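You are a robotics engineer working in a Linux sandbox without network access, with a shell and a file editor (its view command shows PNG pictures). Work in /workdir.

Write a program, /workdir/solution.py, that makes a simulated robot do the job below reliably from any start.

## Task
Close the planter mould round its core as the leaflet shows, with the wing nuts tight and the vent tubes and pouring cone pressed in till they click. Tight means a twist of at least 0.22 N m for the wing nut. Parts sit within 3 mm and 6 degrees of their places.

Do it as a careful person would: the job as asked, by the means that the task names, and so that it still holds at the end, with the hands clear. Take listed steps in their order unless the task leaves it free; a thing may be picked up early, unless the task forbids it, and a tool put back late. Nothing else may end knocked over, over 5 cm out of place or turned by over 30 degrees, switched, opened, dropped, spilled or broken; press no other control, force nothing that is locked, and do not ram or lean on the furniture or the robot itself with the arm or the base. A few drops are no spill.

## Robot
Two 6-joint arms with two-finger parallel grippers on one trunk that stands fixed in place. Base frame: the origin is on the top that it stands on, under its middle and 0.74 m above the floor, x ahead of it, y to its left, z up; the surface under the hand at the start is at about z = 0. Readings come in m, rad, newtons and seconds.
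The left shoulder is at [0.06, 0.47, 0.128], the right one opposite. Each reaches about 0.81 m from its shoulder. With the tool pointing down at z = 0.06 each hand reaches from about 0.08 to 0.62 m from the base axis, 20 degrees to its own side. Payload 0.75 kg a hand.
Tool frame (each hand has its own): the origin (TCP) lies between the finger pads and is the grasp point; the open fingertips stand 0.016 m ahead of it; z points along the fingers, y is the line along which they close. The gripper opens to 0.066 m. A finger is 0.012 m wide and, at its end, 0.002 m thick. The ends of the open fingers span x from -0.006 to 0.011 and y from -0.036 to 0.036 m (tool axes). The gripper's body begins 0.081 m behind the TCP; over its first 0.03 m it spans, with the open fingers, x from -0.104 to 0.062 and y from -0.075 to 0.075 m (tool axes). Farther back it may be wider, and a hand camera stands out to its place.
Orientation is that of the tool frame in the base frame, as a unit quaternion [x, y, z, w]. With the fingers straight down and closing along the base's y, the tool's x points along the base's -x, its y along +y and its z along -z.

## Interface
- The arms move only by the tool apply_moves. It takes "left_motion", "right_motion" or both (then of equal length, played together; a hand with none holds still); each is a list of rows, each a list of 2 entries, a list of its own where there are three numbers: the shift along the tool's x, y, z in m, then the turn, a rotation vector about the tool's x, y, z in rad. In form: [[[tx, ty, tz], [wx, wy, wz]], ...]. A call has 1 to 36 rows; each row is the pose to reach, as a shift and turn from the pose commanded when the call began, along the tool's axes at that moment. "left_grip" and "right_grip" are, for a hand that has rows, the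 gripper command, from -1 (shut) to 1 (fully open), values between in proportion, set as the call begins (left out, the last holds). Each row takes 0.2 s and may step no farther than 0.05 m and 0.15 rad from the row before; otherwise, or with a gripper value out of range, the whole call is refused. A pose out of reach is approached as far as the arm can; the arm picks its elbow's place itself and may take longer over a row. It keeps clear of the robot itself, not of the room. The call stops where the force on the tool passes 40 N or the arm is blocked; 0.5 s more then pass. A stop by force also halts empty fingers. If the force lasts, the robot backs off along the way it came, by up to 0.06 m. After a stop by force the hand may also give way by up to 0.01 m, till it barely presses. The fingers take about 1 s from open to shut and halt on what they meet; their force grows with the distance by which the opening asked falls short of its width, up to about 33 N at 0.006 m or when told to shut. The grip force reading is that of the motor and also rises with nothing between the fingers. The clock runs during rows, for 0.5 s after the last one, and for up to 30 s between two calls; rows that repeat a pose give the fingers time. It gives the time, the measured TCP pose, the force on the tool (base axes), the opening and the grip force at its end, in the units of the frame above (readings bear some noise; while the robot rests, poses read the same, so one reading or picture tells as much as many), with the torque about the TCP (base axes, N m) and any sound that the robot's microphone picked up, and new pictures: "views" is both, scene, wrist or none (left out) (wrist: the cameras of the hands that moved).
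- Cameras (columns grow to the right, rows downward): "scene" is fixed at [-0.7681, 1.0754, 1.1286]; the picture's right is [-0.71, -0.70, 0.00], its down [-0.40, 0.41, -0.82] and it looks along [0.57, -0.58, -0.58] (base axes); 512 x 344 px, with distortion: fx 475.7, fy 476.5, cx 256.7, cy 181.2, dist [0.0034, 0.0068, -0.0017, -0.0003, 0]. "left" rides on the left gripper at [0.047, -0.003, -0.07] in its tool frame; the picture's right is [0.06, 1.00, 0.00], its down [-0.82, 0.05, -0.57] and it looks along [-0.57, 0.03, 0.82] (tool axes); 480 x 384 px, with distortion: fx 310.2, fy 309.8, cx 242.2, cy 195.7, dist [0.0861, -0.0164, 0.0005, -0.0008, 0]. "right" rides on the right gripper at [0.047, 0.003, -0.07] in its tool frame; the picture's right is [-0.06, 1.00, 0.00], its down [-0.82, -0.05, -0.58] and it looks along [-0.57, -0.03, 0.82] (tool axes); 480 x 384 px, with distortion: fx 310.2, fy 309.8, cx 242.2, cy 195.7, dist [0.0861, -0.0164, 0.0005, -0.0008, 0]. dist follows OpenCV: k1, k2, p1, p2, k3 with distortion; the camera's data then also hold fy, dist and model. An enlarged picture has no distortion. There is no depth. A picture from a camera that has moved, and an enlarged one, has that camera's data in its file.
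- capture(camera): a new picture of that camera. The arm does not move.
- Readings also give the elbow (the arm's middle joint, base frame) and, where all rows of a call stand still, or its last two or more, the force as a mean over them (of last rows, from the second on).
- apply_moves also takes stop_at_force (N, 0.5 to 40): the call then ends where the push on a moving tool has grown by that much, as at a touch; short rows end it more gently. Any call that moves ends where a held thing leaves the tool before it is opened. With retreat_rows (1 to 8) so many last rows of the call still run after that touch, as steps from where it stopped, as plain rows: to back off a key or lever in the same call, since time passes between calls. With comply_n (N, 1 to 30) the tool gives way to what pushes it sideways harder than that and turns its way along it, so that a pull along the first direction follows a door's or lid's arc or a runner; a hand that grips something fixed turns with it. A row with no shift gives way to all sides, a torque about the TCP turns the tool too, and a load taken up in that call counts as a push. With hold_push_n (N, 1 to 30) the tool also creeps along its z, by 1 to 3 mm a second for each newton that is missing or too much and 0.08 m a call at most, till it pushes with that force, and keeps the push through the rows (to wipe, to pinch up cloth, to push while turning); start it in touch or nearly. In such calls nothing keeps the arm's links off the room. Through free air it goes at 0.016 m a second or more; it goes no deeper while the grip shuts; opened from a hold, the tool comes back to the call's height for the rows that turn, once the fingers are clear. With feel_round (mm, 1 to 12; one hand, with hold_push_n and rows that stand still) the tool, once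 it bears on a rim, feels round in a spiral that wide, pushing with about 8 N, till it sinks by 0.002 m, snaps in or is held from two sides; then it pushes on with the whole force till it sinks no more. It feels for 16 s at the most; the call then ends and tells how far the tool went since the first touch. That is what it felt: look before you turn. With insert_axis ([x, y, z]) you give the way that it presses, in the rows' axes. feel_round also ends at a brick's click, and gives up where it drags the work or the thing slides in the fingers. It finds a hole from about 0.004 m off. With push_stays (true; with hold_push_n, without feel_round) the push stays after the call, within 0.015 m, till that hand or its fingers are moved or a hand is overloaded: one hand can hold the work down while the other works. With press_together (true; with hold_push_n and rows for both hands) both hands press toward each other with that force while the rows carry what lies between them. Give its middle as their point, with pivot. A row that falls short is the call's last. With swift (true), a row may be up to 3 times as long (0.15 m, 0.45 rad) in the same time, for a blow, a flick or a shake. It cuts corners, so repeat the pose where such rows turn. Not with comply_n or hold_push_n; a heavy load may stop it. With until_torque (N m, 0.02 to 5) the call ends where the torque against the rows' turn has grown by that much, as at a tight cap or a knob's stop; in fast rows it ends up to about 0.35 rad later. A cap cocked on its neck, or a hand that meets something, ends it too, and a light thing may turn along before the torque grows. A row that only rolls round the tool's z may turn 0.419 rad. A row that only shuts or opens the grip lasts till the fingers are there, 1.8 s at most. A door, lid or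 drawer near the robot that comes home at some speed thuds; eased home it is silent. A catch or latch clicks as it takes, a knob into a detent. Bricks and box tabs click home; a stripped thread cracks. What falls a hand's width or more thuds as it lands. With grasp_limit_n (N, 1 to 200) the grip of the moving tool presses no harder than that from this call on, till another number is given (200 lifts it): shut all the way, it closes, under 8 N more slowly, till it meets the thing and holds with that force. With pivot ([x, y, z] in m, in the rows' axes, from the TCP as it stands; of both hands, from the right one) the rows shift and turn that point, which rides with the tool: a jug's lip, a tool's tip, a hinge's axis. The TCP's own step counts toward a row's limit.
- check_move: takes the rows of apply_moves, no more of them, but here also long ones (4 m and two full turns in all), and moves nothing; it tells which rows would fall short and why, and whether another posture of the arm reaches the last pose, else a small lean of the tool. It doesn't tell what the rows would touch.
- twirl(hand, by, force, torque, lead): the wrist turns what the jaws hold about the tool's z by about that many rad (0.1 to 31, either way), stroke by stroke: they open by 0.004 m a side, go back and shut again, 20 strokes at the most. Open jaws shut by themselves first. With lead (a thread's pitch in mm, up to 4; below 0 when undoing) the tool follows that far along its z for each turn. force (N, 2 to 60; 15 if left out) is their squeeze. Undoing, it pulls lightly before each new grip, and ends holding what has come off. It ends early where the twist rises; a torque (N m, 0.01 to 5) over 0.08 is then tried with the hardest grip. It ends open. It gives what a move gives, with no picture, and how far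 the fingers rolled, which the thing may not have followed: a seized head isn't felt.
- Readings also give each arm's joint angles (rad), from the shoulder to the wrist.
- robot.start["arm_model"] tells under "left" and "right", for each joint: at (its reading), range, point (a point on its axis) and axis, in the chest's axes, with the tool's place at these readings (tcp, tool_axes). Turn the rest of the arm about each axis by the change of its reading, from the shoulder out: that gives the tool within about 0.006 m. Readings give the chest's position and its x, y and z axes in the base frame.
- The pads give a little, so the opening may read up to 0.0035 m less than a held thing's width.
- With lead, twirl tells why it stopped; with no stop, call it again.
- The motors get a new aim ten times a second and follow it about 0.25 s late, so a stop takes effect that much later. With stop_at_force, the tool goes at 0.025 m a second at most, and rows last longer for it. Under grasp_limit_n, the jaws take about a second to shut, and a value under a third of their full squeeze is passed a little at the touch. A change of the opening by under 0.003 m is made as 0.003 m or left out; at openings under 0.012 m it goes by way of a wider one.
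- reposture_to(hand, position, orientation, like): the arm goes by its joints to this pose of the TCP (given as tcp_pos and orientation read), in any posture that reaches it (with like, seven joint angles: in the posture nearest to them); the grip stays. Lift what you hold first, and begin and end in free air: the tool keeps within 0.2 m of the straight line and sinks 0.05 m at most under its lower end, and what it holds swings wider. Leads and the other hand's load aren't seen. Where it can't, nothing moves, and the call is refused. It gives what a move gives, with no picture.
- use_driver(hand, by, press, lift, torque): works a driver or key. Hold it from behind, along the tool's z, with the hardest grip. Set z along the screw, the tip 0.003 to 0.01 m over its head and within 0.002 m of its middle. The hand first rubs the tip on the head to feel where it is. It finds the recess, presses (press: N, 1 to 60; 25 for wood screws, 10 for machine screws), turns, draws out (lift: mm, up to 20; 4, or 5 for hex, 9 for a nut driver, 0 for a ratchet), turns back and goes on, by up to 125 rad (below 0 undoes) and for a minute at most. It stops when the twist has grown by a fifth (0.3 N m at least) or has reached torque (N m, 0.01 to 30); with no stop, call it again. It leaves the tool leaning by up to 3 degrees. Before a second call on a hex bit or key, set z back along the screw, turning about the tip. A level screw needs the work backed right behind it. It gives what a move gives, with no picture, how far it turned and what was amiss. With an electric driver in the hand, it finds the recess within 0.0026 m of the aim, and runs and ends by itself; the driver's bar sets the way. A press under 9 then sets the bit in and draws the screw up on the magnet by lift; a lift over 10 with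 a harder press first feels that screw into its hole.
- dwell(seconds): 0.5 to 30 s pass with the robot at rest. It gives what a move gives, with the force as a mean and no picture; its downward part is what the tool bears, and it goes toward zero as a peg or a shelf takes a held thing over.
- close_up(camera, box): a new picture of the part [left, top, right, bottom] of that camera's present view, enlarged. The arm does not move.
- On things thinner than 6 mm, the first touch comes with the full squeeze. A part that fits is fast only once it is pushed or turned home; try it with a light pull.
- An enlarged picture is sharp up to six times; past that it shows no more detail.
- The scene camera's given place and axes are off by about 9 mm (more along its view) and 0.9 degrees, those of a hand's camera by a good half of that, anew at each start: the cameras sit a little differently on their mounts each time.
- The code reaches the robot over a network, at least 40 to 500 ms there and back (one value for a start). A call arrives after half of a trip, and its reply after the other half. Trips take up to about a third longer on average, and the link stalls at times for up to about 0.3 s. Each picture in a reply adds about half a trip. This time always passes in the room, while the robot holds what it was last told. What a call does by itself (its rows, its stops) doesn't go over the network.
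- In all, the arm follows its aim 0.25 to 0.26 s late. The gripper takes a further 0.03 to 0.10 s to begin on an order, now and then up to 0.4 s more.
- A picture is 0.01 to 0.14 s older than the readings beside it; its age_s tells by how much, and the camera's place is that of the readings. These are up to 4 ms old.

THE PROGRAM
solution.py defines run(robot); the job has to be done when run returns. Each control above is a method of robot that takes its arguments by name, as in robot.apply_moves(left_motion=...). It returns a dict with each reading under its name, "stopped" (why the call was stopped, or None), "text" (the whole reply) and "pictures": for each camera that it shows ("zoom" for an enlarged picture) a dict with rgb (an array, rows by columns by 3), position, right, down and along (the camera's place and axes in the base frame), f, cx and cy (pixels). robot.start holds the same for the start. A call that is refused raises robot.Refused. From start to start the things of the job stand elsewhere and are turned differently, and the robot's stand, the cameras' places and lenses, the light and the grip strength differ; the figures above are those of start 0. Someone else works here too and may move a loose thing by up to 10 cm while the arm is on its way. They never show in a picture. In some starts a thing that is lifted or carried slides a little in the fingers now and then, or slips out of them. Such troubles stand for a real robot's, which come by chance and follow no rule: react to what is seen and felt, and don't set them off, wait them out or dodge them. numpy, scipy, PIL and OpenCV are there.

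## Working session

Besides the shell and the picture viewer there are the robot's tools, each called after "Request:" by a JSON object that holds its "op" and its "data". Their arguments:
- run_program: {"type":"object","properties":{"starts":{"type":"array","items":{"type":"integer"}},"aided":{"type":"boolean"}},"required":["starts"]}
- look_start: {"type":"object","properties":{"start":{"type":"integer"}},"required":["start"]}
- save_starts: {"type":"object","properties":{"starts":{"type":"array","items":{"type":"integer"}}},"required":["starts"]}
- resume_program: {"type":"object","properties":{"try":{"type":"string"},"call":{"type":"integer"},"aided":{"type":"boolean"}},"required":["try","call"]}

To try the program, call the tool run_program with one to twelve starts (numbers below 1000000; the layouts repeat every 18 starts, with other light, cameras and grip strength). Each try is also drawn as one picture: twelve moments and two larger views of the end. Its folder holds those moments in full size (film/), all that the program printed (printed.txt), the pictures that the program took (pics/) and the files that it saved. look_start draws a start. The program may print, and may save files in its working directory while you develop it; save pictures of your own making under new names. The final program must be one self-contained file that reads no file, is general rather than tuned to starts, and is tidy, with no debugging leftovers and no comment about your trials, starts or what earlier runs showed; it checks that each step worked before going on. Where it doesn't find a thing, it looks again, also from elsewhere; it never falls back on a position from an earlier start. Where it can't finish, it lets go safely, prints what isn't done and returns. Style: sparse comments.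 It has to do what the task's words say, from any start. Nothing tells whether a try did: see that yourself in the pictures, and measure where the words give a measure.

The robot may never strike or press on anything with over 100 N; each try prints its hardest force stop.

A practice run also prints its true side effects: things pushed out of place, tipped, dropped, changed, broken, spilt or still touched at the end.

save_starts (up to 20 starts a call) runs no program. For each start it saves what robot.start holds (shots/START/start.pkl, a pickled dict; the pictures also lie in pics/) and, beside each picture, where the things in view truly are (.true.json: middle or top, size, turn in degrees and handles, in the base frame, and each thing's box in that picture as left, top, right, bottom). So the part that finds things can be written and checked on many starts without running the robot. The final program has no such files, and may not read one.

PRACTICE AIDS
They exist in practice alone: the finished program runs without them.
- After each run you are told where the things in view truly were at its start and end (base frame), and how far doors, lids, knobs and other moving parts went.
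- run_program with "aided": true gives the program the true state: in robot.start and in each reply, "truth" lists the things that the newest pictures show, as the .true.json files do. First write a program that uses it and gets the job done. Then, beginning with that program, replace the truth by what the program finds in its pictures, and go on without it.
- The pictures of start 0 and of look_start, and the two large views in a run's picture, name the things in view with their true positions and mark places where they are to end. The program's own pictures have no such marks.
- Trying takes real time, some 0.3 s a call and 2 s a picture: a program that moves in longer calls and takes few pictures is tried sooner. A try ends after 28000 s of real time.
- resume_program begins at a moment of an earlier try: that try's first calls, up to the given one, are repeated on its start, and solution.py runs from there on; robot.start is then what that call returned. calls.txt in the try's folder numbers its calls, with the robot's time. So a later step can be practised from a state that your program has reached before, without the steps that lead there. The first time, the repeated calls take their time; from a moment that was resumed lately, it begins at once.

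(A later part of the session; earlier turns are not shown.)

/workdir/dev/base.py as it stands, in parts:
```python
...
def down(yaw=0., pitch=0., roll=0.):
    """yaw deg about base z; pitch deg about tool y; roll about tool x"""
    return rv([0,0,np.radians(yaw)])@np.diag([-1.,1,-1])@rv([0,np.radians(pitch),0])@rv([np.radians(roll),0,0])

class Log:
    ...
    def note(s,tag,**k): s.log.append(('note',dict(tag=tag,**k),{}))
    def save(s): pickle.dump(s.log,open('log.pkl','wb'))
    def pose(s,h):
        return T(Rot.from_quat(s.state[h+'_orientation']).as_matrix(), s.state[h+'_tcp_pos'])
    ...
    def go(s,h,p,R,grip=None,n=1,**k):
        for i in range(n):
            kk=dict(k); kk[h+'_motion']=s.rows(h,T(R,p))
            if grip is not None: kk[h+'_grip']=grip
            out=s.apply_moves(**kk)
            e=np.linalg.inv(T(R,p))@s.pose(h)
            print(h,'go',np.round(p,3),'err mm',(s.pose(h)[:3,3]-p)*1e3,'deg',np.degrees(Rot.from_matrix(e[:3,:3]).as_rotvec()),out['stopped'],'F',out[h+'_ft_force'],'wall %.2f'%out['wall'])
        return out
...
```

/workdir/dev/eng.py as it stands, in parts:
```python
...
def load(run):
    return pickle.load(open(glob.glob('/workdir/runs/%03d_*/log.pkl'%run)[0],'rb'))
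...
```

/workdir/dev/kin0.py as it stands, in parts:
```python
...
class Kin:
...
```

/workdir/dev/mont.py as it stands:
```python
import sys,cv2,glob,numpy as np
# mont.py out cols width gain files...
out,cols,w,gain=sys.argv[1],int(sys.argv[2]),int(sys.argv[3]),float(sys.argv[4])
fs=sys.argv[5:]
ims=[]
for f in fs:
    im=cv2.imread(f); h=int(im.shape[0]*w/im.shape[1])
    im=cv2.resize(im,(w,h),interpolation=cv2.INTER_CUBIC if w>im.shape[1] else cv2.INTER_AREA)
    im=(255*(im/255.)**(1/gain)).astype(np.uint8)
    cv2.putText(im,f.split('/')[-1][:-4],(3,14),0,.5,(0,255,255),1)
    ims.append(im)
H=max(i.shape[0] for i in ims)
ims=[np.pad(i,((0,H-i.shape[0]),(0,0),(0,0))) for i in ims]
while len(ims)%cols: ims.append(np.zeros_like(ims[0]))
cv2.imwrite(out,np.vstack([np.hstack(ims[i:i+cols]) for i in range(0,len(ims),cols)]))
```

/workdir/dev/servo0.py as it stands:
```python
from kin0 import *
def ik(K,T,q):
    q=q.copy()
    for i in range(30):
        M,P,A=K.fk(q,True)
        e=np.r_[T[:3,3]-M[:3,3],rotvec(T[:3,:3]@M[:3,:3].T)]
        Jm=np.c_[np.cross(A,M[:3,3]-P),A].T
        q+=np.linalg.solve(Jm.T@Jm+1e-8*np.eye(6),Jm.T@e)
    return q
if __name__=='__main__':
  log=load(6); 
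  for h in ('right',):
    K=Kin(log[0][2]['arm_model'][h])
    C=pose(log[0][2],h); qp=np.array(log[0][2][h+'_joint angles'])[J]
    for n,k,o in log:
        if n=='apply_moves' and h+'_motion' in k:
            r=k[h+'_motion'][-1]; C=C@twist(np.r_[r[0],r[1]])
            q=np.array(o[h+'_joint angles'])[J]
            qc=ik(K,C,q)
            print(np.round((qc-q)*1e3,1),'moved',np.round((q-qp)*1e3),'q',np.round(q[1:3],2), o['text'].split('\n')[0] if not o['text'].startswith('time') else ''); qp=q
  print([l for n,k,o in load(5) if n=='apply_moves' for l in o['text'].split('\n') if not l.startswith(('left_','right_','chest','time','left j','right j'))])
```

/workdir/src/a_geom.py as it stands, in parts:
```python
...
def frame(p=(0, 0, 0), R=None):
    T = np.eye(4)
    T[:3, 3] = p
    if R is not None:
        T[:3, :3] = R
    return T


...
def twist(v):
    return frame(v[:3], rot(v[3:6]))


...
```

Request:
{"op": "run_program", "data": {"starts": [14,1,2,3,4,5], "aided": true}}

```text
start 14: the program ran to its end; ended at 14 s after 22 calls; force stops 0; side effects: none; picture: runs/007_start14/film.png
truly, at the start (base frame, m): mould plate middle [0.31, 0.008, 0.063], turned -90.0 degrees; mould core middle [0.5, 0.069, 0.035], turned 166.0 degrees; mould quarter middle [0.344, 0.511, 0.045], turned 125.0 degrees; flange clip middle [0.247, 0.384, 0.047], turned 90.0 degrees; mould quarter middle [0.335, 0.284, 0.045], turned 125.0 degrees; flange clip middle [0.299, 0.384, 0.047], turned 90.0 degrees; mould quarter middle [0.445, 0.174, 0.045], turned -114.0 degrees; flange clip middle [0.351, 0.384, 0.047], turned 90.0 degrees; mould quarter middle [0.525, 0.322, 0.045], turned 26.0 degrees; flange clip middle [0.403, 0.384,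 0.047], turned 90.0 degrees; mould lid middle [0.265, -0.198, 0.015], turned -94.0 degrees; wing nut middle [0.22, -0.31, 0.009], turned 176.0 degrees; vent tube middle [0.438, 0.05, 0.007], turned 73.0 degrees; wing nut middle [0.419, -0.5, 0.009], turned 51.0 degrees; vent tube middle [0.319, -0.477, 0.007], turned 73.0 degrees; wing nut middle [0.263, -0.47, 0.009], turned -113.0 degrees
truly, at the end (base frame, m): mould plate middle [0.31, 0.008, 0.063], turned -90.0 degrees; mould core middle [0.5, 0.069, 0.035], turned 166.0 degrees; mould quarter middle [0.344, 0.511, 0.045], turned 125.0 degrees; flange clip middle [0.247, 0.384, 0.047], turned 90.0 degrees; mould quarter middle [0.335, 0.284, 0.045], turned 125.0 degrees; flange clip middle [0.299, 0.384, 0.047], turned 90.0 degrees; mould quarter middle [0.445, 0.174, 0.045], turned -114.0 degrees; flange clip middle [0.351, 0.384, 0.047], turned 90.0 degrees; mould quarter middle [0.525, 0.322, 0.045], turned 26.0 degrees; flange clip middle [0.403, 0.384, 0.047], turned 90.0 degrees; mould lid middle [0.265, -0.198, 0.015], turned -94.0 degrees; wing nut middle [0.22, -0.31, 0.009], turned 176.0 degrees; vent tube middle [0.438, 0.05, 0.007], turned 73.0 degrees; wing nut middle [0.419, -0.5, 0.009], turned 51.0 degrees; vent tube middle [0.319, -0.477, 0.007], turned 73.0 degrees; wing nut middle [0.263, -0.47, 0.009], turned -113.0 degrees
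left go [0.2  0.4  0.25] err mm [-0.8 -0.7 -0.6] deg [ 0.1146 -0.9167 -0.2292] None F [5.0, -0.3, 4.0] wall 0.90
right go [ 0.2  -0.4   0.25] err mm [-1.2 -2.7 -1.8] deg [ 1.0313 -0.4584 -0.1146] None F [4.8, 0.3, 4.2] wall 1.03

start 1: the program ran to its end; ended at 16 s after 22 calls; force stops 0; side effects: none; picture: runs/007_start1/film.png
truly, at the start (base frame, m): mould plate middle [0.242, 0.02, 0.063], turned 102.0 degrees; mould core middle [0.424, 0.058, 0.035], turned -76.0 degrees; mould quarter middle [0.267, 0.222, 0.045], turned -24.0 degrees; flange clip middle [0.207, 0.401, 0.047], turned 98.0 degrees; mould quarter middle [0.076, 0.243, 0.045], turned -103.0 degrees; flange clip middle [0.259, 0.408, 0.047], turned 98.0 degrees; mould quarter middle [0.433, 0.203, 0.045], turned -92.0 degrees; flange clip middle [0.31, 0.415, 0.047], turned 98.0 degrees; mould quarter middle [0.436, 0.32, 0.045], turned 73.0 degrees; flange clip middle [0.362, 0.422, 0.047], turned 98.0 degrees; mould lid middle [0.07, -0.258, 0.015], turned 31.0 degrees; wing nut middle [0.552, -0.318, 0.009], turned 46.0 degrees; vent tube middle [0.279, -0.153, 0.007], turned 175.0 degrees; wing nut middle [0.325, -0.542, 0.009], turned -160.0 degrees; vent tube middle [0.289, -0.461, 0.007], turned -107.0 degrees; vent tube middle [0.321, -0.286, 0.007], turned -153.0 degrees
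truly, at the end (base frame, m): mould plate middle [0.242, 0.02, 0.063], turned 102.0 degrees; mould core middle [0.424, 0.058, 0.035], turned -76.0 degrees; mould quarter middle [0.267, 0.222, 0.045], turned -24.0 degrees; flange clip middle [0.207, 0.401, 0.047], turned 98.0 degrees; mould quarter middle [0.076, 0.243, 0.045], turned -103.0 degrees; flange clip middle [0.259, 0.408, 0.047], turned 98.0 degrees; mould quarter middle [0.433, 0.203, 0.045], turned -92.0 degrees; flange clip middle [0.31, 0.415, 0.047], turned 98.0 degrees; mould quarter middle [0.436, 0.32, 0.045], turned 73.0 degrees; flange clip middle [0.362, 0.422, 0.047], turned 98.0 degrees; mould lid middle [0.07, -0.258, 0.015], turned 31.0 degrees; wing nut middle [0.552, -0.318, 0.009], turned 46.0 degrees; vent tube middle [0.279, -0.153, 0.007], turned 175.0 degrees; wing nut middle [0.325, -0.542, 0.009], turned -160.0 degrees; vent tube middle [0.289, -0.461, 0.007], turned -107.0 degrees; wing nut middle [0.255, -0.311, 0.009], turned -29.0 degrees
left go [0.2  0.4  0.25] err mm [ 0.3 -2.1  3.7] deg [ 0.4584 -0.4584  0.    ] None F [3.3, -4.3, 4.0] wall 1.01
right go [ 0.2  -0.4   0.25] err mm [ 1.2 -1.6  0.1] deg [-0.8021 -0.3438  0.2292] None F [2.8, 3.0, 3.5] wall 1.15

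start 2: the program ran to its end; ended at 14 s after 22 calls; force stops 0; side effects: none; picture: runs/007_start2/film.png
truly, at the start (base frame, m): mould plate middle [0.287, 0.007, 0.063], turned 180.0 degrees; mould core middle [0.461, -0.077, 0.035], turned 121.0 degrees; mould quarter middle [0.381, 0.21, 0.045], turned -9.0 degrees; flange clip middle [0.228, 0.402, 0.047], turned 105.0 degrees; mould quarter middle [0.59, 0.389, 0.045], turned 169.0 degrees; mould quarter middle [0.101, 0.143, 0.045], turned -170.0 degrees; flange clip middle [0.329, 0.429, 0.047], turned 105.0 degrees; mould quarter middle [0.271, 0.214, 0.045], turned 42.0 degrees; flange clip middle [0.379, 0.442, 0.047], turned 105.0 degrees; mould lid middle [0.286, -0.197, 0.015], turned -88.0 degrees; wing nut middle [0.1, -0.267, 0.009], turned 35.0 degrees; vent tube middle [0.494, 0.031, 0.006], turned -87.0 degrees; wing nut middle [0.341, -0.316, 0.009], turned 101.0 degrees; vent tube middle [0.163, -0.224, 0.007], turned 97.0 degrees; vent tube middle [0.211, -0.332, 0.007], turned 133.0 degrees; wing nut middle [0.073, -0.323, 0.009], turned 176.0 degrees
truly, at the end (base frame, m): mould plate middle [0.287, 0.007, 0.063], turned 180.0 degrees; mould core middle [0.461, -0.077, 0.035], turned 121.0 degrees; mould quarter middle [0.381, 0.21, 0.045], turned -9.0 degrees; flange clip middle [0.228, 0.402, 0.047], turned 105.0 degrees; mould quarter middle [0.59, 0.389, 0.045], turned 169.0 degrees; flange clip middle [0.279, 0.415, 0.047], turned 105.0 degrees; mould quarter middle [0.101, 0.143, 0.045], turned -170.0 degrees; flange clip middle [0.329, 0.429, 0.047], turned 105.0 degrees; mould quarter middle [0.271, 0.214, 0.045], turned 42.0 degrees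; flange clip middle [0.379, 0.442, 0.047], turned 105.0 degrees; mould lid middle [0.286, -0.197, 0.015], turned -88.0 degrees; wing nut middle [0.1, -0.267, 0.009], turned 35.0 degrees; vent tube middle [0.494, 0.031, 0.006], turned -87.0 degrees; wing nut middle [0.341, -0.316, 0.009], turned 101.0 degrees; vent tube middle [0.163, -0.224, 0.007], turned 97.0 degrees; wing nut middle [0.338, -0.377, 0.009], turned 58.0 degrees
left go [0.2  0.4  0.25] err mm [ 0.1 -1.3  0.8] deg [ 0.4584 -0.4584  0.    ] None F [2.7, -2.9, 4.5] wall 1.19
right go [ 0.2  -0.4   0.25] err mm [ 0.5  0.7 -0.1] deg [-0.9167 -0.2292  0.    ] None F [3.8, 4.4, 4.7] wall 1.33

start 3: the program ran to its end; ended at 17 s after 22 calls; force stops 0; side effects: none; picture: runs/007_start3/film.png
truly, at the start (base frame, m): mould plate middle [0.285, 0.02, 0.063], turned 167.0 degrees; mould core middle [0.47, -0.034, 0.035], turned -32.0 degrees; mould quarter middle [0.231, 0.222, 0.045], turned -58.0 degrees; mould quarter middle [0.022, 0.331, 0.045], turned 49.0 degrees; flange clip middle [0.305, 0.392, 0.047], turned 95.0 degrees; mould quarter middle [0.408, 0.23, 0.045], turned -45.0 degrees; flange clip middle [0.356, 0.396, 0.047], turned 95.0 degrees; mould quarter middle [0.597, 0.331, 0.045], turned -50.0 degrees; flange clip middle [0.408, 0.401, 0.047], turned 95.0 degrees; mould lid middle [0.152, -0.24, 0.015], turned 31.0 degrees; wing nut middle [0.51, -0.267, 0.009], turned -19.0 degrees; vent tube middle [0.332, -0.348, 0.007], turned 136.0 degrees; wing nut middle [0.327, -0.147, 0.009], turned -90.0 degrees; vent tube middle [0.309, -0.265, 0.007], turned -132.0 degrees; wing nut middle [0.517, -0.101, 0.009], turned 174.0 degrees; vent tube middle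 [0.354, -0.427, 0.007], turned -93.0 degrees
truly, at the end (base frame, m): mould plate middle [0.285, 0.02, 0.063], turned 167.0 degrees; mould core middle [0.47, -0.034, 0.035], turned -32.0 degrees; mould quarter middle [0.231, 0.222, 0.045], turned -58.0 degrees; mould quarter middle [0.022, 0.331, 0.045], turned 49.0 degrees; mould quarter middle [0.408, 0.23, 0.045], turned -45.0 degrees; mould quarter middle [0.597, 0.331, 0.045], turned -50.0 degrees; mould lid middle [0.152, -0.24, 0.015], turned 31.0 degrees; wing nut middle [0.51, -0.267, 0.009], turned -19.0 degrees; vent tube middle [0.332, -0.348, 0.007], turned 136.0 degrees; wing nut middle [0.327, -0.147, 0.009], turned -90.0 degrees; vent tube middle [0.309, -0.265, 0.007], turned -132.0 degrees; wing nut middle [0.517, -0.101, 0.009], turned 174.0 degrees; vent tube middle [0.354, -0.427, 0.007], turned -93.0 degrees; wing nut middle [0.2, -0.397, 0.009], turned 60.0 degrees; vent tube middle [0.464, -0.178, 0.007], turned 60.0 degrees; pouring cone middle [0.209, -0.48, 0.028], turned 144.0 degrees
left go [0.2  0.4  0.25] err mm [1.8 0.9 0.5] deg [ 0.4584 -0.3438  0.    ] None F [3.3, -3.6, 4.6] wall 1.41
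right go [ 0.2  -0.4   0.25] err mm [-2.   0.6  0.9] deg [-0.6875 -0.6875  0.    ] None F [2.3, 4.7, 3.6] wall 1.01

start 4: the program ran to its end; ended at 28 s after 22 calls; force stops 0; side effects: none; picture: runs/007_start4/film.png
truly, at the start (base frame, m): mould plate middle [0.213, 0.003, 0.063], turned -65.0 degrees; mould core middle [0.446, 0.121, 0.035], turned 13.0 degrees; mould quarter middle [0.299, 0.276, 0.045], turned -113.0 degrees; flange clip middle [0.333, 0.433, 0.047], turned 73.0 degrees; mould quarter middle [0.107, 0.262, 0.045], turned -21.0 degrees; flange clip middle [0.383, 0.418, 0.047], turned 73.0 degrees; mould quarter middle [0.464, 0.21, 0.045], turned 80.0 degrees; flange clip middle [0.433, 0.404, 0.047], turned 73.0 degrees; mould quarter middle [0.493, 0.298, 0.045], turned -97.0 degrees; flange clip middle [0.483, 0.389, 0.047], turned 73.0 degrees; mould lid middle [0.293, -0.244, 0.015], turned -91.0 degrees; wing nut middle [0.595, -0.357, 0.009], turned 173.0 degrees; vent tube middle [0.46, -0.215, 0.007], turned -95.0 degrees; wing nut middle [0.531, -0.371, 0.009], turned 1.0 degrees; vent tube middle [0.475, 0.063, 0.007], turned -33.0 degrees; vent tube middle [0.506, -0.201, 0.007], turned -170.0 degrees
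truly, at the end (base frame, m): mould plate middle [0.213, 0.003, 0.063], turned -65.0 degrees; mould core middle [0.446, 0.121, 0.035], turned 13.0 degrees; mould quarter middle [0.299, 0.276, 0.045], turned -113.0 degrees; flange clip middle [0.333, 0.433, 0.047], turned 73.0 degrees; mould quarter middle [0.107, 0.262, 0.045], turned -21.0 degrees; flange clip middle [0.383, 0.418, 0.047], turned 73.0 degrees; mould quarter middle [0.464, 0.21, 0.045], turned 80.0 degrees; flange clip middle [0.433, 0.404, 0.047], turned 73.0 degrees; mould quarter middle [0.493, 0.298, 0.045], turned -97.0 degrees; flange clip middle [0.483, 0.389, 0.047], turned 73.0 degrees; mould lid middle [0.293, -0.244, 0.015], turned -91.0 degrees; wing nut middle [0.595, -0.357, 0.009], turned 173.0 degrees; vent tube middle [0.46, -0.215, 0.007], turned -95.0 degrees; wing nut middle [0.531, -0.371, 0.009], turned 1.0 degrees; vent tube middle [0.475, 0.063, 0.007], turned -33.0 degrees; wing nut middle [0.199, -0.519, 0.009], turned 123.0 degrees
left go [0.2  0.4  0.25] err mm [ 0.6 -0.5 -0.9] deg [ 0.5729 -0.5729 -0.1146] None F [3.6, -3.7, 4.5] wall 1.00
right go [ 0.2  -0.4   0.25] err mm [-0.9  1.3 -0.8] deg [-1.1459 -0.4583 -0.1146] None F [3.1, 4.0, 4.0] wall 1.35

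start 5: the program ran to its end; ended at 16 s after 22 calls; force stops 0; side effects: none; picture: runs/007_start5/film.png
truly, at the start (base frame, m): mould plate middle [0.253, 0.092, 0.063], turned 86.0 degrees; mould core middle [0.485, 0.042, 0.035], turned 179.0 degrees; mould quarter middle [0.054, 0.166, 0.045], turned -43.0 degrees; flange clip middle [0.223, 0.494, 0.047], turned 72.0 degrees; mould quarter middle [0.172, 0.293, 0.045], turned 14.0 degrees; flange clip middle [0.272, 0.478, 0.047], turned 72.0 degrees; mould quarter middle [0.358, 0.291, 0.045], turned -173.0 degrees; flange clip middle [0.322, 0.462, 0.047], turned 72.0 degrees; mould quarter middle [0.452, 0.275, 0.045], turned -151.0 degrees; flange clip middle [0.371, 0.446, 0.047], turned 72.0 degrees; mould lid middle [0.136, -0.138, 0.015], turned -9.0 degrees; vent tube middle [0.457, -0.378, 0.007], turned -109.0 degrees; wing nut middle [0.07, -0.342, 0.009], turned 80.0 degrees; vent tube middle [0.493, -0.021, 0.007], turned -32.0 degrees; wing nut middle [0.601, -0.271, 0.009], turned 122.0 degrees; vent tube middle [0.494, -0.206, 0.007], turned -92.0 degrees
truly, at the end (base frame, m): mould plate middle [0.253, 0.092, 0.063], turned 86.0 degrees; mould core middle [0.485, 0.042, 0.035], turned 179.0 degrees; mould quarter middle [0.054, 0.166, 0.045], turned -43.0 degrees; flange clip middle [0.223, 0.494, 0.047], turned 72.0 degrees; mould quarter middle [0.172, 0.293, 0.045], turned 14.0 degrees; flange clip middle [0.272, 0.478, 0.047], turned 72.0 degrees; mould quarter middle [0.358, 0.291, 0.045], turned -173.0 degrees; flange clip middle [0.322, 0.462, 0.047], turned 72.0 degrees; mould quarter middle [0.452, 0.275, 0.045], turned -151.0 degrees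; flange clip middle [0.371, 0.446, 0.047], turned 72.0 degrees; mould lid middle [0.136, -0.138, 0.015], turned -9.0 degrees; wing nut middle [0.196, -0.449, 0.009], turned -44.0 degrees; vent tube middle [0.457, -0.378, 0.007], turned -109.0 degrees; wing nut middle [0.07, -0.342, 0.009], turned 80.0 degrees; vent tube middle [0.493, -0.021, 0.007], turned -32.0 degrees; wing nut middle [0.601, -0.271, 0.009], turned 122.0 degrees
left go [0.2  0.4  0.25] err mm [ 2.1 -3.6  1.6] deg [ 0.5729 -0.6875  0.    ] None F [3.4, -4.2, 5.0] wall 1.20
right go [ 0.2  -0.4   0.25] err mm [-1.1 -0.8  0.7] deg [-0.573  -0.2292  0.    ] None F [3.8, 4.2, 4.6] wall 1.03
```

```bash
cd /workdir; python3 dev/mont.py tmp/a.png 4 480 1.8 $(ls runs/007_start14/pics/*zoom.png | awk 'NR%4==3') $(ls runs/007_start14/pics/*zoom.png | awk 'NR%4==0'); python3 - <<'EOF'
import pickle
for n,k,o in pickle.load(open('/workdir/runs/007_start14/log.pkl','rb')):
    if n=='apply_moves': print(k.get('left_grip'),o['left_finger_gap'],o['right_finger_gap'],o['left_gripper_force'])
EOF
```

```text
None 0.0659 0.0659 0.1
None 0.0659 0.0659 0.0
1 0.0659 0.0659 0.0
0.3 0.0429 0.0429 0.0
-0.4 0.02 0.02 0.1
-1 0.0 0.0 19.3
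```

View /workdir/tmp/a.png

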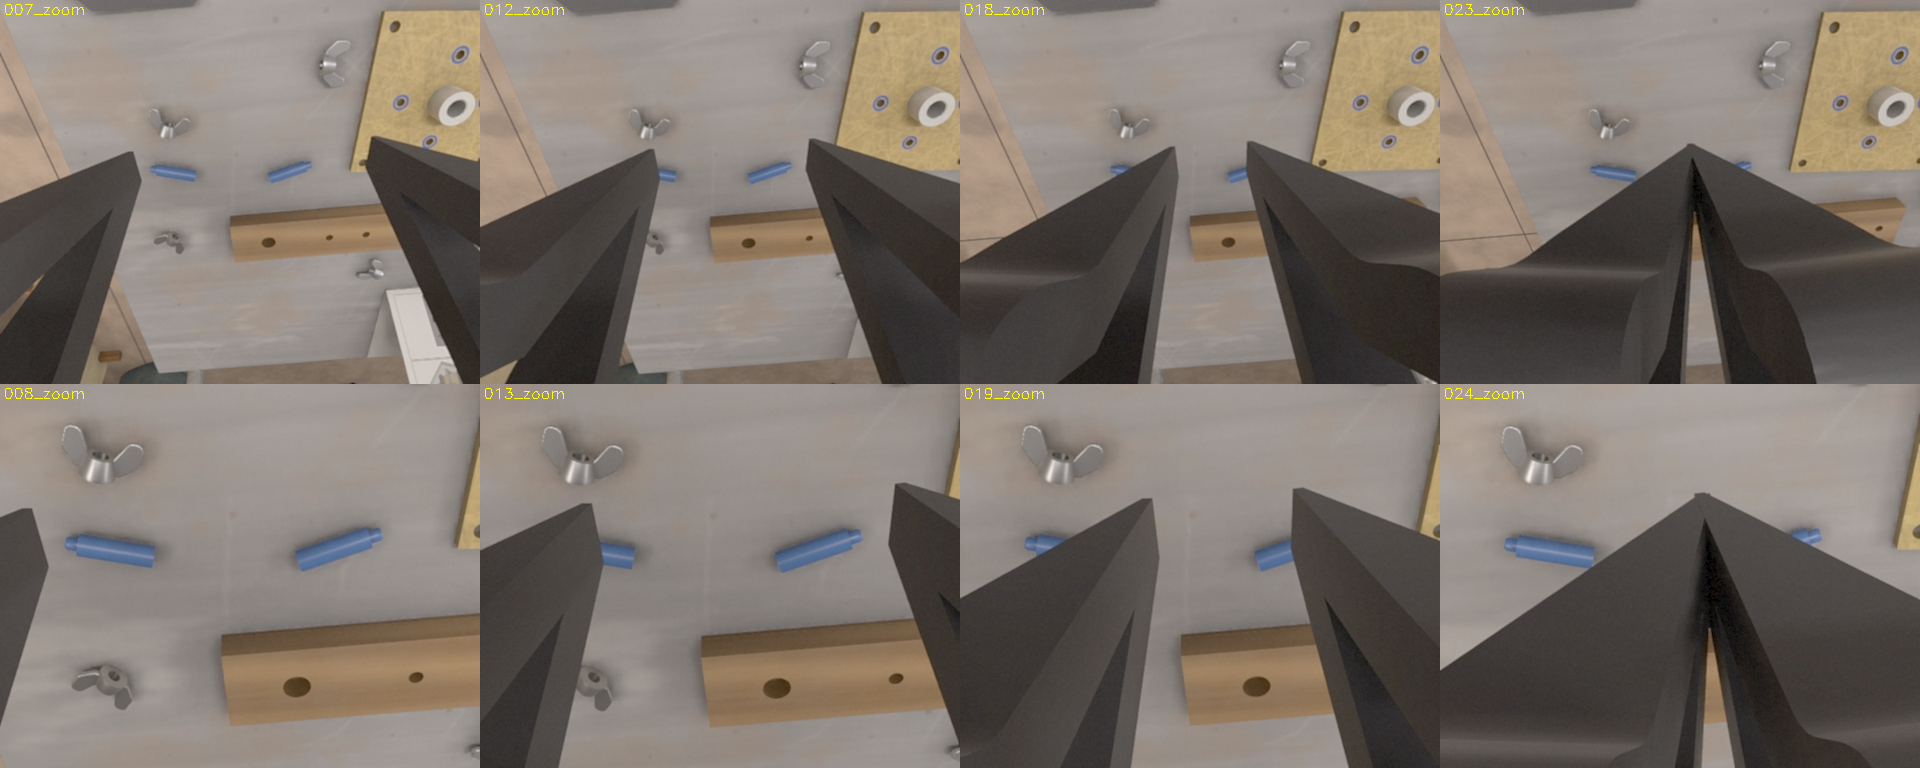

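```bash
cd /workdir/dev; cat > servo1.py <<'EOF'
from servo0 import *
log=load(6)
for h in ('right','left'):
  for hyp in ('cmd','meas','mixed'):
    K=Kin(log[0][2]['arm_model'][h])
    C=pose(log[0][2],h); M=C.copy(); qp=np.array(log[0][2][h+'_joint angles'])[J]; out=[]
    for n,k,o in log:
        if n=='apply_moves' and h+'_motion' in k:
            r=k[h+'_motion'][-1]
            if hyp=='cmd': C=C@twist(np.r_[r[0],r[1]])
            elif hyp=='meas': C=frame(C[:3,3]+M[:3,:3]@r[0],rot(M[:3,:3]@r[1])@C[:3,:3])
            else: C=frame(C[:3,3]+M[:3,:3]@r[0],C[:3,:3]@rot(r[1]))
            q=np.array(o[h+'_joint angles'])[J]; M=pose(o,h)
            qc=ik(K,C,q); out.append(np.r_[(qc-q),q-qp]*1e3); qp=q
    out=np.array(out)
    print(h,hyp,out[:,:6].std(0), out[-6:,:6].mean(0))
    if h=='right' and hyp=='meas': print(np.round(out[-14:]))
EOF
python3 servo1.py
cd ..; cat > solution.py <<'EOF'
import sys; sys.path.insert(0,'/workdir/dev')
from base import *
def run(robot):
    r=Log(robot)
    try:
        r.go('left',[0.25,0.2,0.24],down(0),grip=0)
        r.go('right',[0.25,-0.3,0.3],down(45,-25))
        r.go('right',[0.25,-0.14,0.30],down(90,-55),n=2)
        for yaw in (0,-45,-90,-135,-180):
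            r.go('left',[0.25,0.2,0.24],down(yaw),n=2)
            r.note('grip')
            r.close_up(camera='right',box=[80,10,400,266])
            r.close_up(camera='right',box=[200,130,280,194])
    finally: r.save()
EOF
```

```text
right cmd [ 4.4497 10.6179  8.8412  7.9373  5.2955  9.4655] [  0.2149 -10.8116  -5.3333  24.4389   2.1601 -13.593 ]
right meas [ 8.9114 17.7893 25.0401 20.7151 27.1677 21.8399] [-17.146   -5.2159 -15.382   44.5244  39.6472 -43.4261]
[[  -11.   -10.     6.    21.    10.   -28.     2.   -20.    19.     7.     0.   -19.]
 [  -19.     6.    -7.    16.     5.    -0.   -51.   274.  -271.    70.   342.   188.]
 [  -20.     5.    -6.    17.     2.    -9.    -7.    19.   -21.     0.     7.    28.]
 [  -11.     9.   -12.     4.    33.   -11.    37.  -259.   259.   -74.  -353. -1501.]
 [  -11.     8.    -8.     4.    32.    -7.    -2.   -12.     8.     0.     5.   -16.]
 [  -18.    -8.    -2.    36.    -8.   -15.   618.    21.  -558.    -7.   547.  1896.]
 [   -7.   -51.    92.    35.   -72.     4.   136.   862. -1086.     7.   223.   134.]
 [   -6.   -63.    74.    36.   -54.     2.     2.   -14.    75.     2.   -54.     4.]
 [  -19.   -23.     5.    84.     3.   -83.    29.  -609.  1019.  -120.  -853.  -423.]
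 [  -22.   -15.     5.    87.     3.   -89.     0.     0.     0.     0.    -4.   -10.]
 [  -29.   -17.    -4.    13.    66.   -27.  -214.  -187.   528.  1026.  -571. -1362.]
 [  -26.   -17.    -5.    11.    65.   -24.    -2.   -10.    10.   -33.   -15.    42.]
 [   -3.    18.   -45.    34.    51.   -18.   115.   771. -1473.  -878.  1380.   651.]
 [   -3.    23.   -48.    38.    50.   -20.     7.    14.   -30.     2.    16.    -8.]]
right mixed [ 5.8676 15.3811 17.9484 10.938  11.7303 11.9097] [ -2.029  -23.0371  19.1892  30.739   -8.4253 -21.4549]
left cmd [4.2745 4.8958 7.5296 4.2371 3.7869 6.3716] [-2.8798  2.9445 -4.7148  5.7     5.298  -7.5858]
left meas [ 7.5367  7.5351  8.9815 10.1458 10.0703 11.1882] [ -2.8654   9.1459 -20.8774   0.9823  19.2706  -4.7133]
left mixed [4.7832 4.6919 7.2164 4.4141 6.3547 6.6719] [ -6.2967   6.3684 -18.9876   5.471   15.6287 -11.9063]
```

Request:
{"op": "run_program", "data": {"starts": [14], "aided": true}}

```text
start 14: the program ran to its end; ended at 24 s after 24 calls; force stops 0; side effects: none; picture: runs/008_start14/film.png
truly, at the start (base frame, m): mould plate middle [0.31, 0.008, 0.063], turned -90.0 degrees; mould core middle [0.5, 0.069, 0.035], turned 166.0 degrees; mould quarter middle [0.344, 0.511, 0.045], turned 125.0 degrees; flange clip middle [0.247, 0.384, 0.047], turned 90.0 degrees; mould quarter middle [0.335, 0.284, 0.045], turned 125.0 degrees; flange clip middle [0.299, 0.384, 0.047], turned 90.0 degrees; mould quarter middle [0.445, 0.174, 0.045], turned -114.0 degrees; flange clip middle [0.351, 0.384, 0.047], turned 90.0 degrees; mould quarter middle [0.525, 0.322, 0.045], turned 26.0 degrees; flange clip middle [0.403, 0.384, 0.047], turned 90.0 degrees; mould lid middle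 [0.265, -0.198, 0.015], turned -94.0 degrees; wing nut middle [0.22, -0.31, 0.009], turned 176.0 degrees; vent tube middle [0.438, 0.05, 0.007], turned 73.0 degrees; wing nut middle [0.419, -0.5, 0.009], turned 51.0 degrees; vent tube middle [0.319, -0.477, 0.007], turned 73.0 degrees; wing nut middle [0.263, -0.47, 0.009], turned -113.0 degrees
truly, at the end (base frame, m): mould plate middle [0.31, 0.008, 0.063], turned -90.0 degrees; mould core middle [0.5, 0.069, 0.035], turned 166.0 degrees; mould quarter middle [0.344, 0.511, 0.045], turned 125.0 degrees; flange clip middle [0.247, 0.384, 0.047], turned 90.0 degrees; mould quarter middle [0.335, 0.284, 0.045], turned 125.0 degrees; flange clip middle [0.299, 0.384, 0.047], turned 90.0 degrees; mould quarter middle [0.445, 0.174, 0.045], turned -114.0 degrees; flange clip middle [0.351, 0.384, 0.047], turned 90.0 degrees; mould quarter middle [0.525, 0.322, 0.045], turned 26.0 degrees; flange clip middle [0.403, 0.384, 0.047], turned 90.0 degrees; mould lid middle [0.265, -0.198, 0.015], turned -94.0 degrees; wing nut middle [0.419, -0.5, 0.009], turned 51.0 degrees; vent tube middle [0.319, -0.477, 0.007], turned 73.0 degrees; wing nut middle [0.263, -0.47, 0.009], turned -113.0 degrees; wing nut middle [0.501, -0.233, 0.009], turned -31.0 degrees; vent tube middle [0.33, -0.348, 0.007], turned 107.0 degrees
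left go [0.25 0.2  0.24] err mm [-2.3  1.6 -4. ] deg [-0.8021 -0.3438  0.1146] None F [-3.6, 6.9, -5.4] wall 0.90
right go [ 0.25 -0.3   0.3 ] err mm [-3.8 -3.5 -7.4] deg [ 0.8616  1.0227 -0.4041] None F [-1.9, -4.5, -5.2] wall 1.12
right go [ 0.25 -0.14  0.3 ] err mm [1.3 2.8 1.4] deg [0.2186 0.2754 0.0689] None F [-4.7, -4.5, -2.6] wall 0.94
right go [ 0.25 -0.14  0.3 ] err mm [0.4 3.3 2. ] deg [ 0.1034  0.1662 -0.328 ] None F [1.6, 3.5, 1.2] wall 0.61
left go [0.25 0.2  0.24] err mm [-1.8 -0.3 -0.8] deg [-0.1146 -0.2292  0.1146] None F [-4.3, 5.2, -5.3] wall 0.40
left go [0.25 0.2  0.24] err mm [ 0.5 -0.4  1. ] deg [-0.1146 -0.1146 -0.3438] None F [-5.8, 5.0, -5.2] wall 0.39
left go [0.25 0.2  0.24] err mm [2.5 0.5 1.6] deg [ 0.2555  0.0182 -0.2273] None F [-1.7, 3.3, -2.5] wall 0.85
left go [0.25 0.2  0.24] err mm [ 2.8 -0.3  1.2] deg [ 0.1241 -0.2995 -0.0776] None F [2.4, -1.5, 1.3] wall 0.58
left go [0.25 0.2  0.24] err mm [-0.8 -1.2 -1.1] deg [-0.      0.1621 -0.1621] None F [3.4, -3.6, 3.2] wall 0.84
left go [0.25 0.2  0.24] err mm [-1.3 -1.2 -1.1] deg [0.1621 0.1621 0.8104] None F [2.4, -5.6, 1.7] wall 0.39
left go [0.25 0.2  0.24] err mm [-0.3  0.7 -0.4] deg [ 0.2993 -0.124  -0.3895] None F [0.8, -2.9, 0.6] wall 0.85
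left go [0.25 0.2  0.24] err mm [ 1.4  0.3 -0.3] deg [-0.1936  0.1679 -0.2838] None F [4.1, -6.2, 2.9] wall 0.61
left go [0.25 0.2  0.24] err mm [-0.3  0.5  0.3] deg [-0.1146 -0.1146  0.    ] None F [2.5, -5.2, 1.7] wall 1.02
left go [0.25 0.2  0.24] err mm [0.8 0.6 0.1] deg [-0.      0.2292  0.1146] None F [1.9, -3.1, 1.0] wall 0.44
```

```bash
cd /workdir; ls; ls src dev runs; cat src/a_geom.py
```

```text
dev
pics
runs
shots
solution.py
src
start0
tmp
dev:
__pycache__
base.py
eng.py
fit_base.py
fit_lid.py
fit_parts.py
fit_plate.py
fit_plate2.py
kin0.py
mont.py
servo0.py
servo1.py
shapes.py

runs:
002_start1
003_start1
004_start14
005_start14
006_start14
007_start1
007_start14
007_start2
007_start3
007_start4
007_start5
008_start14

src:
a_geom.py
b_vision.py
import numpy as np
import cv2
from scipy.spatial.transform import Rotation

MM = 1e-3
DEG = np.pi / 180
EX, EY, EZ = np.eye(3)
inv = np.linalg.inv
norm = np.linalg.norm


# ---------------------------------------------------------------- geometry

def rot(v):
    return cv2.Rodrigues(np.array(v, float))[0]


def rotvec(R):
    return Rotation.from_matrix(R[:3, :3]).as_rotvec()


def frame(p=(0, 0, 0), R=None):
    T = np.eye(4)
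    T[:3, 3] = p
    if R is not None:
        T[:3, :3] = R
    return T


def shift(x=0.0, y=0.0, z=0.0):
    return frame((x, y, z))


def turn(x=0.0, y=0.0, z=0.0):
    return frame(R=rot((x, y, z)))


def flat(x, y, yaw, z=0.0):
    return frame((x, y, z), rot((0, 0, yaw)))


def twist(v):
    return frame(v[:3], rot(v[3:6]))


def untwist(T):
    return np.r_[T[:3, 3], rotvec(T)]


def apply(T, P):
    return np.asarray(P) @ T[:3, :3].T + T[:3, 3]


def unit(v):
    return v / np.maximum(norm(v, axis=-1, keepdims=True), 1e-12)


def heading(v):
    return np.arctan2(v[1], v[0])


def wrap(a, period=2 * np.pi):
    return (a + period / 2) % period - period / 2


def angle(a, b):
    return np.arccos(np.clip(unit(a) @ unit(b), -1, 1))


def swing(a, b):
    """Smallest rotation that takes direction a to b."""
    return rot(unit(np.cross(a, b)) * angle(a, b))


def about(T, point, R):
    """T turned by R (base axes) about a point."""
    return frame(point, R) @ frame(-np.asarray(point)) @ T


# ---------------------------------------------------------------- meshes

ANY, STEEL, ORANGE, YELLOW, GREEN, BLUE, BLACK, WHITE, WOOD, HOLE, LINER = range(11)


class Mesh:
    """Triangles with a colour each; edges (i, j, face, face) with the weight they get in a fit."""

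    def __init__(self, V, F, C, E, W):
        self.V, self.F, self.C, self.E, self.W = V, F, C, E, W
        self.N = unit(np.cross(V[F[:, 1]] - V[F[:, 0]], V[F[:, 2]] - V[F[:, 0]]))
        a, b = E[:, 2], E[:, 3]
        self.crease = ((self.N[a] * self.N[b]).sum(1) < 0.8) | (a == b) | (C[a] != C[b])

    def __add__(self, o):
        nv, nf = len(self.V), len(self.F)
        return Mesh(np.r_[self.V, o.V], np.r_[self.F, o.F + nv], np.r_[self.C, o.C],
                    np.r_[self.E, o.E + [nv, nv, nf, nf]], np.r_[self.W, o.W])

    def moved(self, T):
        return Mesh(apply(T, self.V), self.F, self.C, self.E, self.W)

    def round_z(self, n):
        out = self
        for k in range(1, n):
            out = out + self.moved(turn(z=2 * np.pi * k / n))
        return out


def solid(V, F, C, weight):
    """A mesh from vertices in mm; weight is a number or one for each vertex."""
    V, F = np.array(V, float) * MM, np.array(F)
    sides = {}
    for k, f in enumerate(F.tolist()):
        for i, j in zip(f, f[1:] + f[:1]):
            sides.setdefault((min(i, j), max(i, j)), []).append(k)
    E = np.array([[i, j, f[0], f[-1]] for (i, j), f in sides.items()])
    w = np.broadcast_to(np.array(weight, float), len(V))
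    return Mesh(V, F, np.broadcast_to(C, len(F)), E, np.minimum(w[E[:, 0]], w[E[:, 1]]))


def lathe(profile, colour, n=32, weight=1.0):
    """Body of revolution from (r, z) points that run up the outside."""
    a = np.arange(n) * 2 * np.pi / n
    V = [(max(r, 0.01) * np.cos(t), max(r, 0.01) * np.sin(t), z) for r, z in profile for t in a]
    colours = np.broadcast_to(colour, len(profile) - 1)
    F, C = [], []
    for k, c in enumerate(colours):
        for i in range(n):
            p, q = k * n + i, k * n + (i + 1) % n
            F += [(p, q, q + n), (p, q + n, p + n)]
            C += [c, c]
    w = np.broadcast_to(weight, len(profile)) * np.array([r > 0 for r, _ in profile])
    return solid(V, F, C, np.repeat(w, n))


def triangulate(P):
    def side(a, b, c):
        return (b[0] - a[0]) * (c[1] - a[1]) - (b[1] - a[1]) * (c[0] - a[0])
    left, out = list(range(len(P))), []
    while len(left) > 2:
        for k in range(len(left)):
            t = left[k - 2], left[k - 1], left[k]
            a, b, c = (P[i] for i in t)
            inside = any(min(side(a, b, P[m]), side(b, c, P[m]), side(c, a, P[m])) >= 0
                         for m in left if m not in t)
            if side(a, b, c) > 0 and not inside:
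                break
        out.append(t)
        left.remove(t[1])
    return out


def prism(outline, z0, z1, colour, top=None, weight=1.0):
    """Upright prism on a counter-clockwise outline; colour may be given for each side."""
    n = len(outline)
    V = [(x, y, z) for z in (z0, z1) for x, y in outline]
    colours = np.broadcast_to(colour, n)
    F, C = [], []
    for i, c in enumerate(colours):
        j = (i + 1) % n
        F += [(i, j, j + n), (i, j + n, i + n)]
        C += [c, c]
    for a, b, c in triangulate(outline):
        F += [(c, b, a), (a + n, b + n, c + n)]
        C += [colours[0] if top is None else top] * 2
    return solid(V, F, C, weight)


def box(x, y):
    return [(x, -y), (x, y), (-x, y), (-x, -y)]


def mirrored(half):
    """Closes an outline that runs counter-clockwise through y >= 0."""
    return list(half) + [(x, -y) for x, y in half[::-1]]
```

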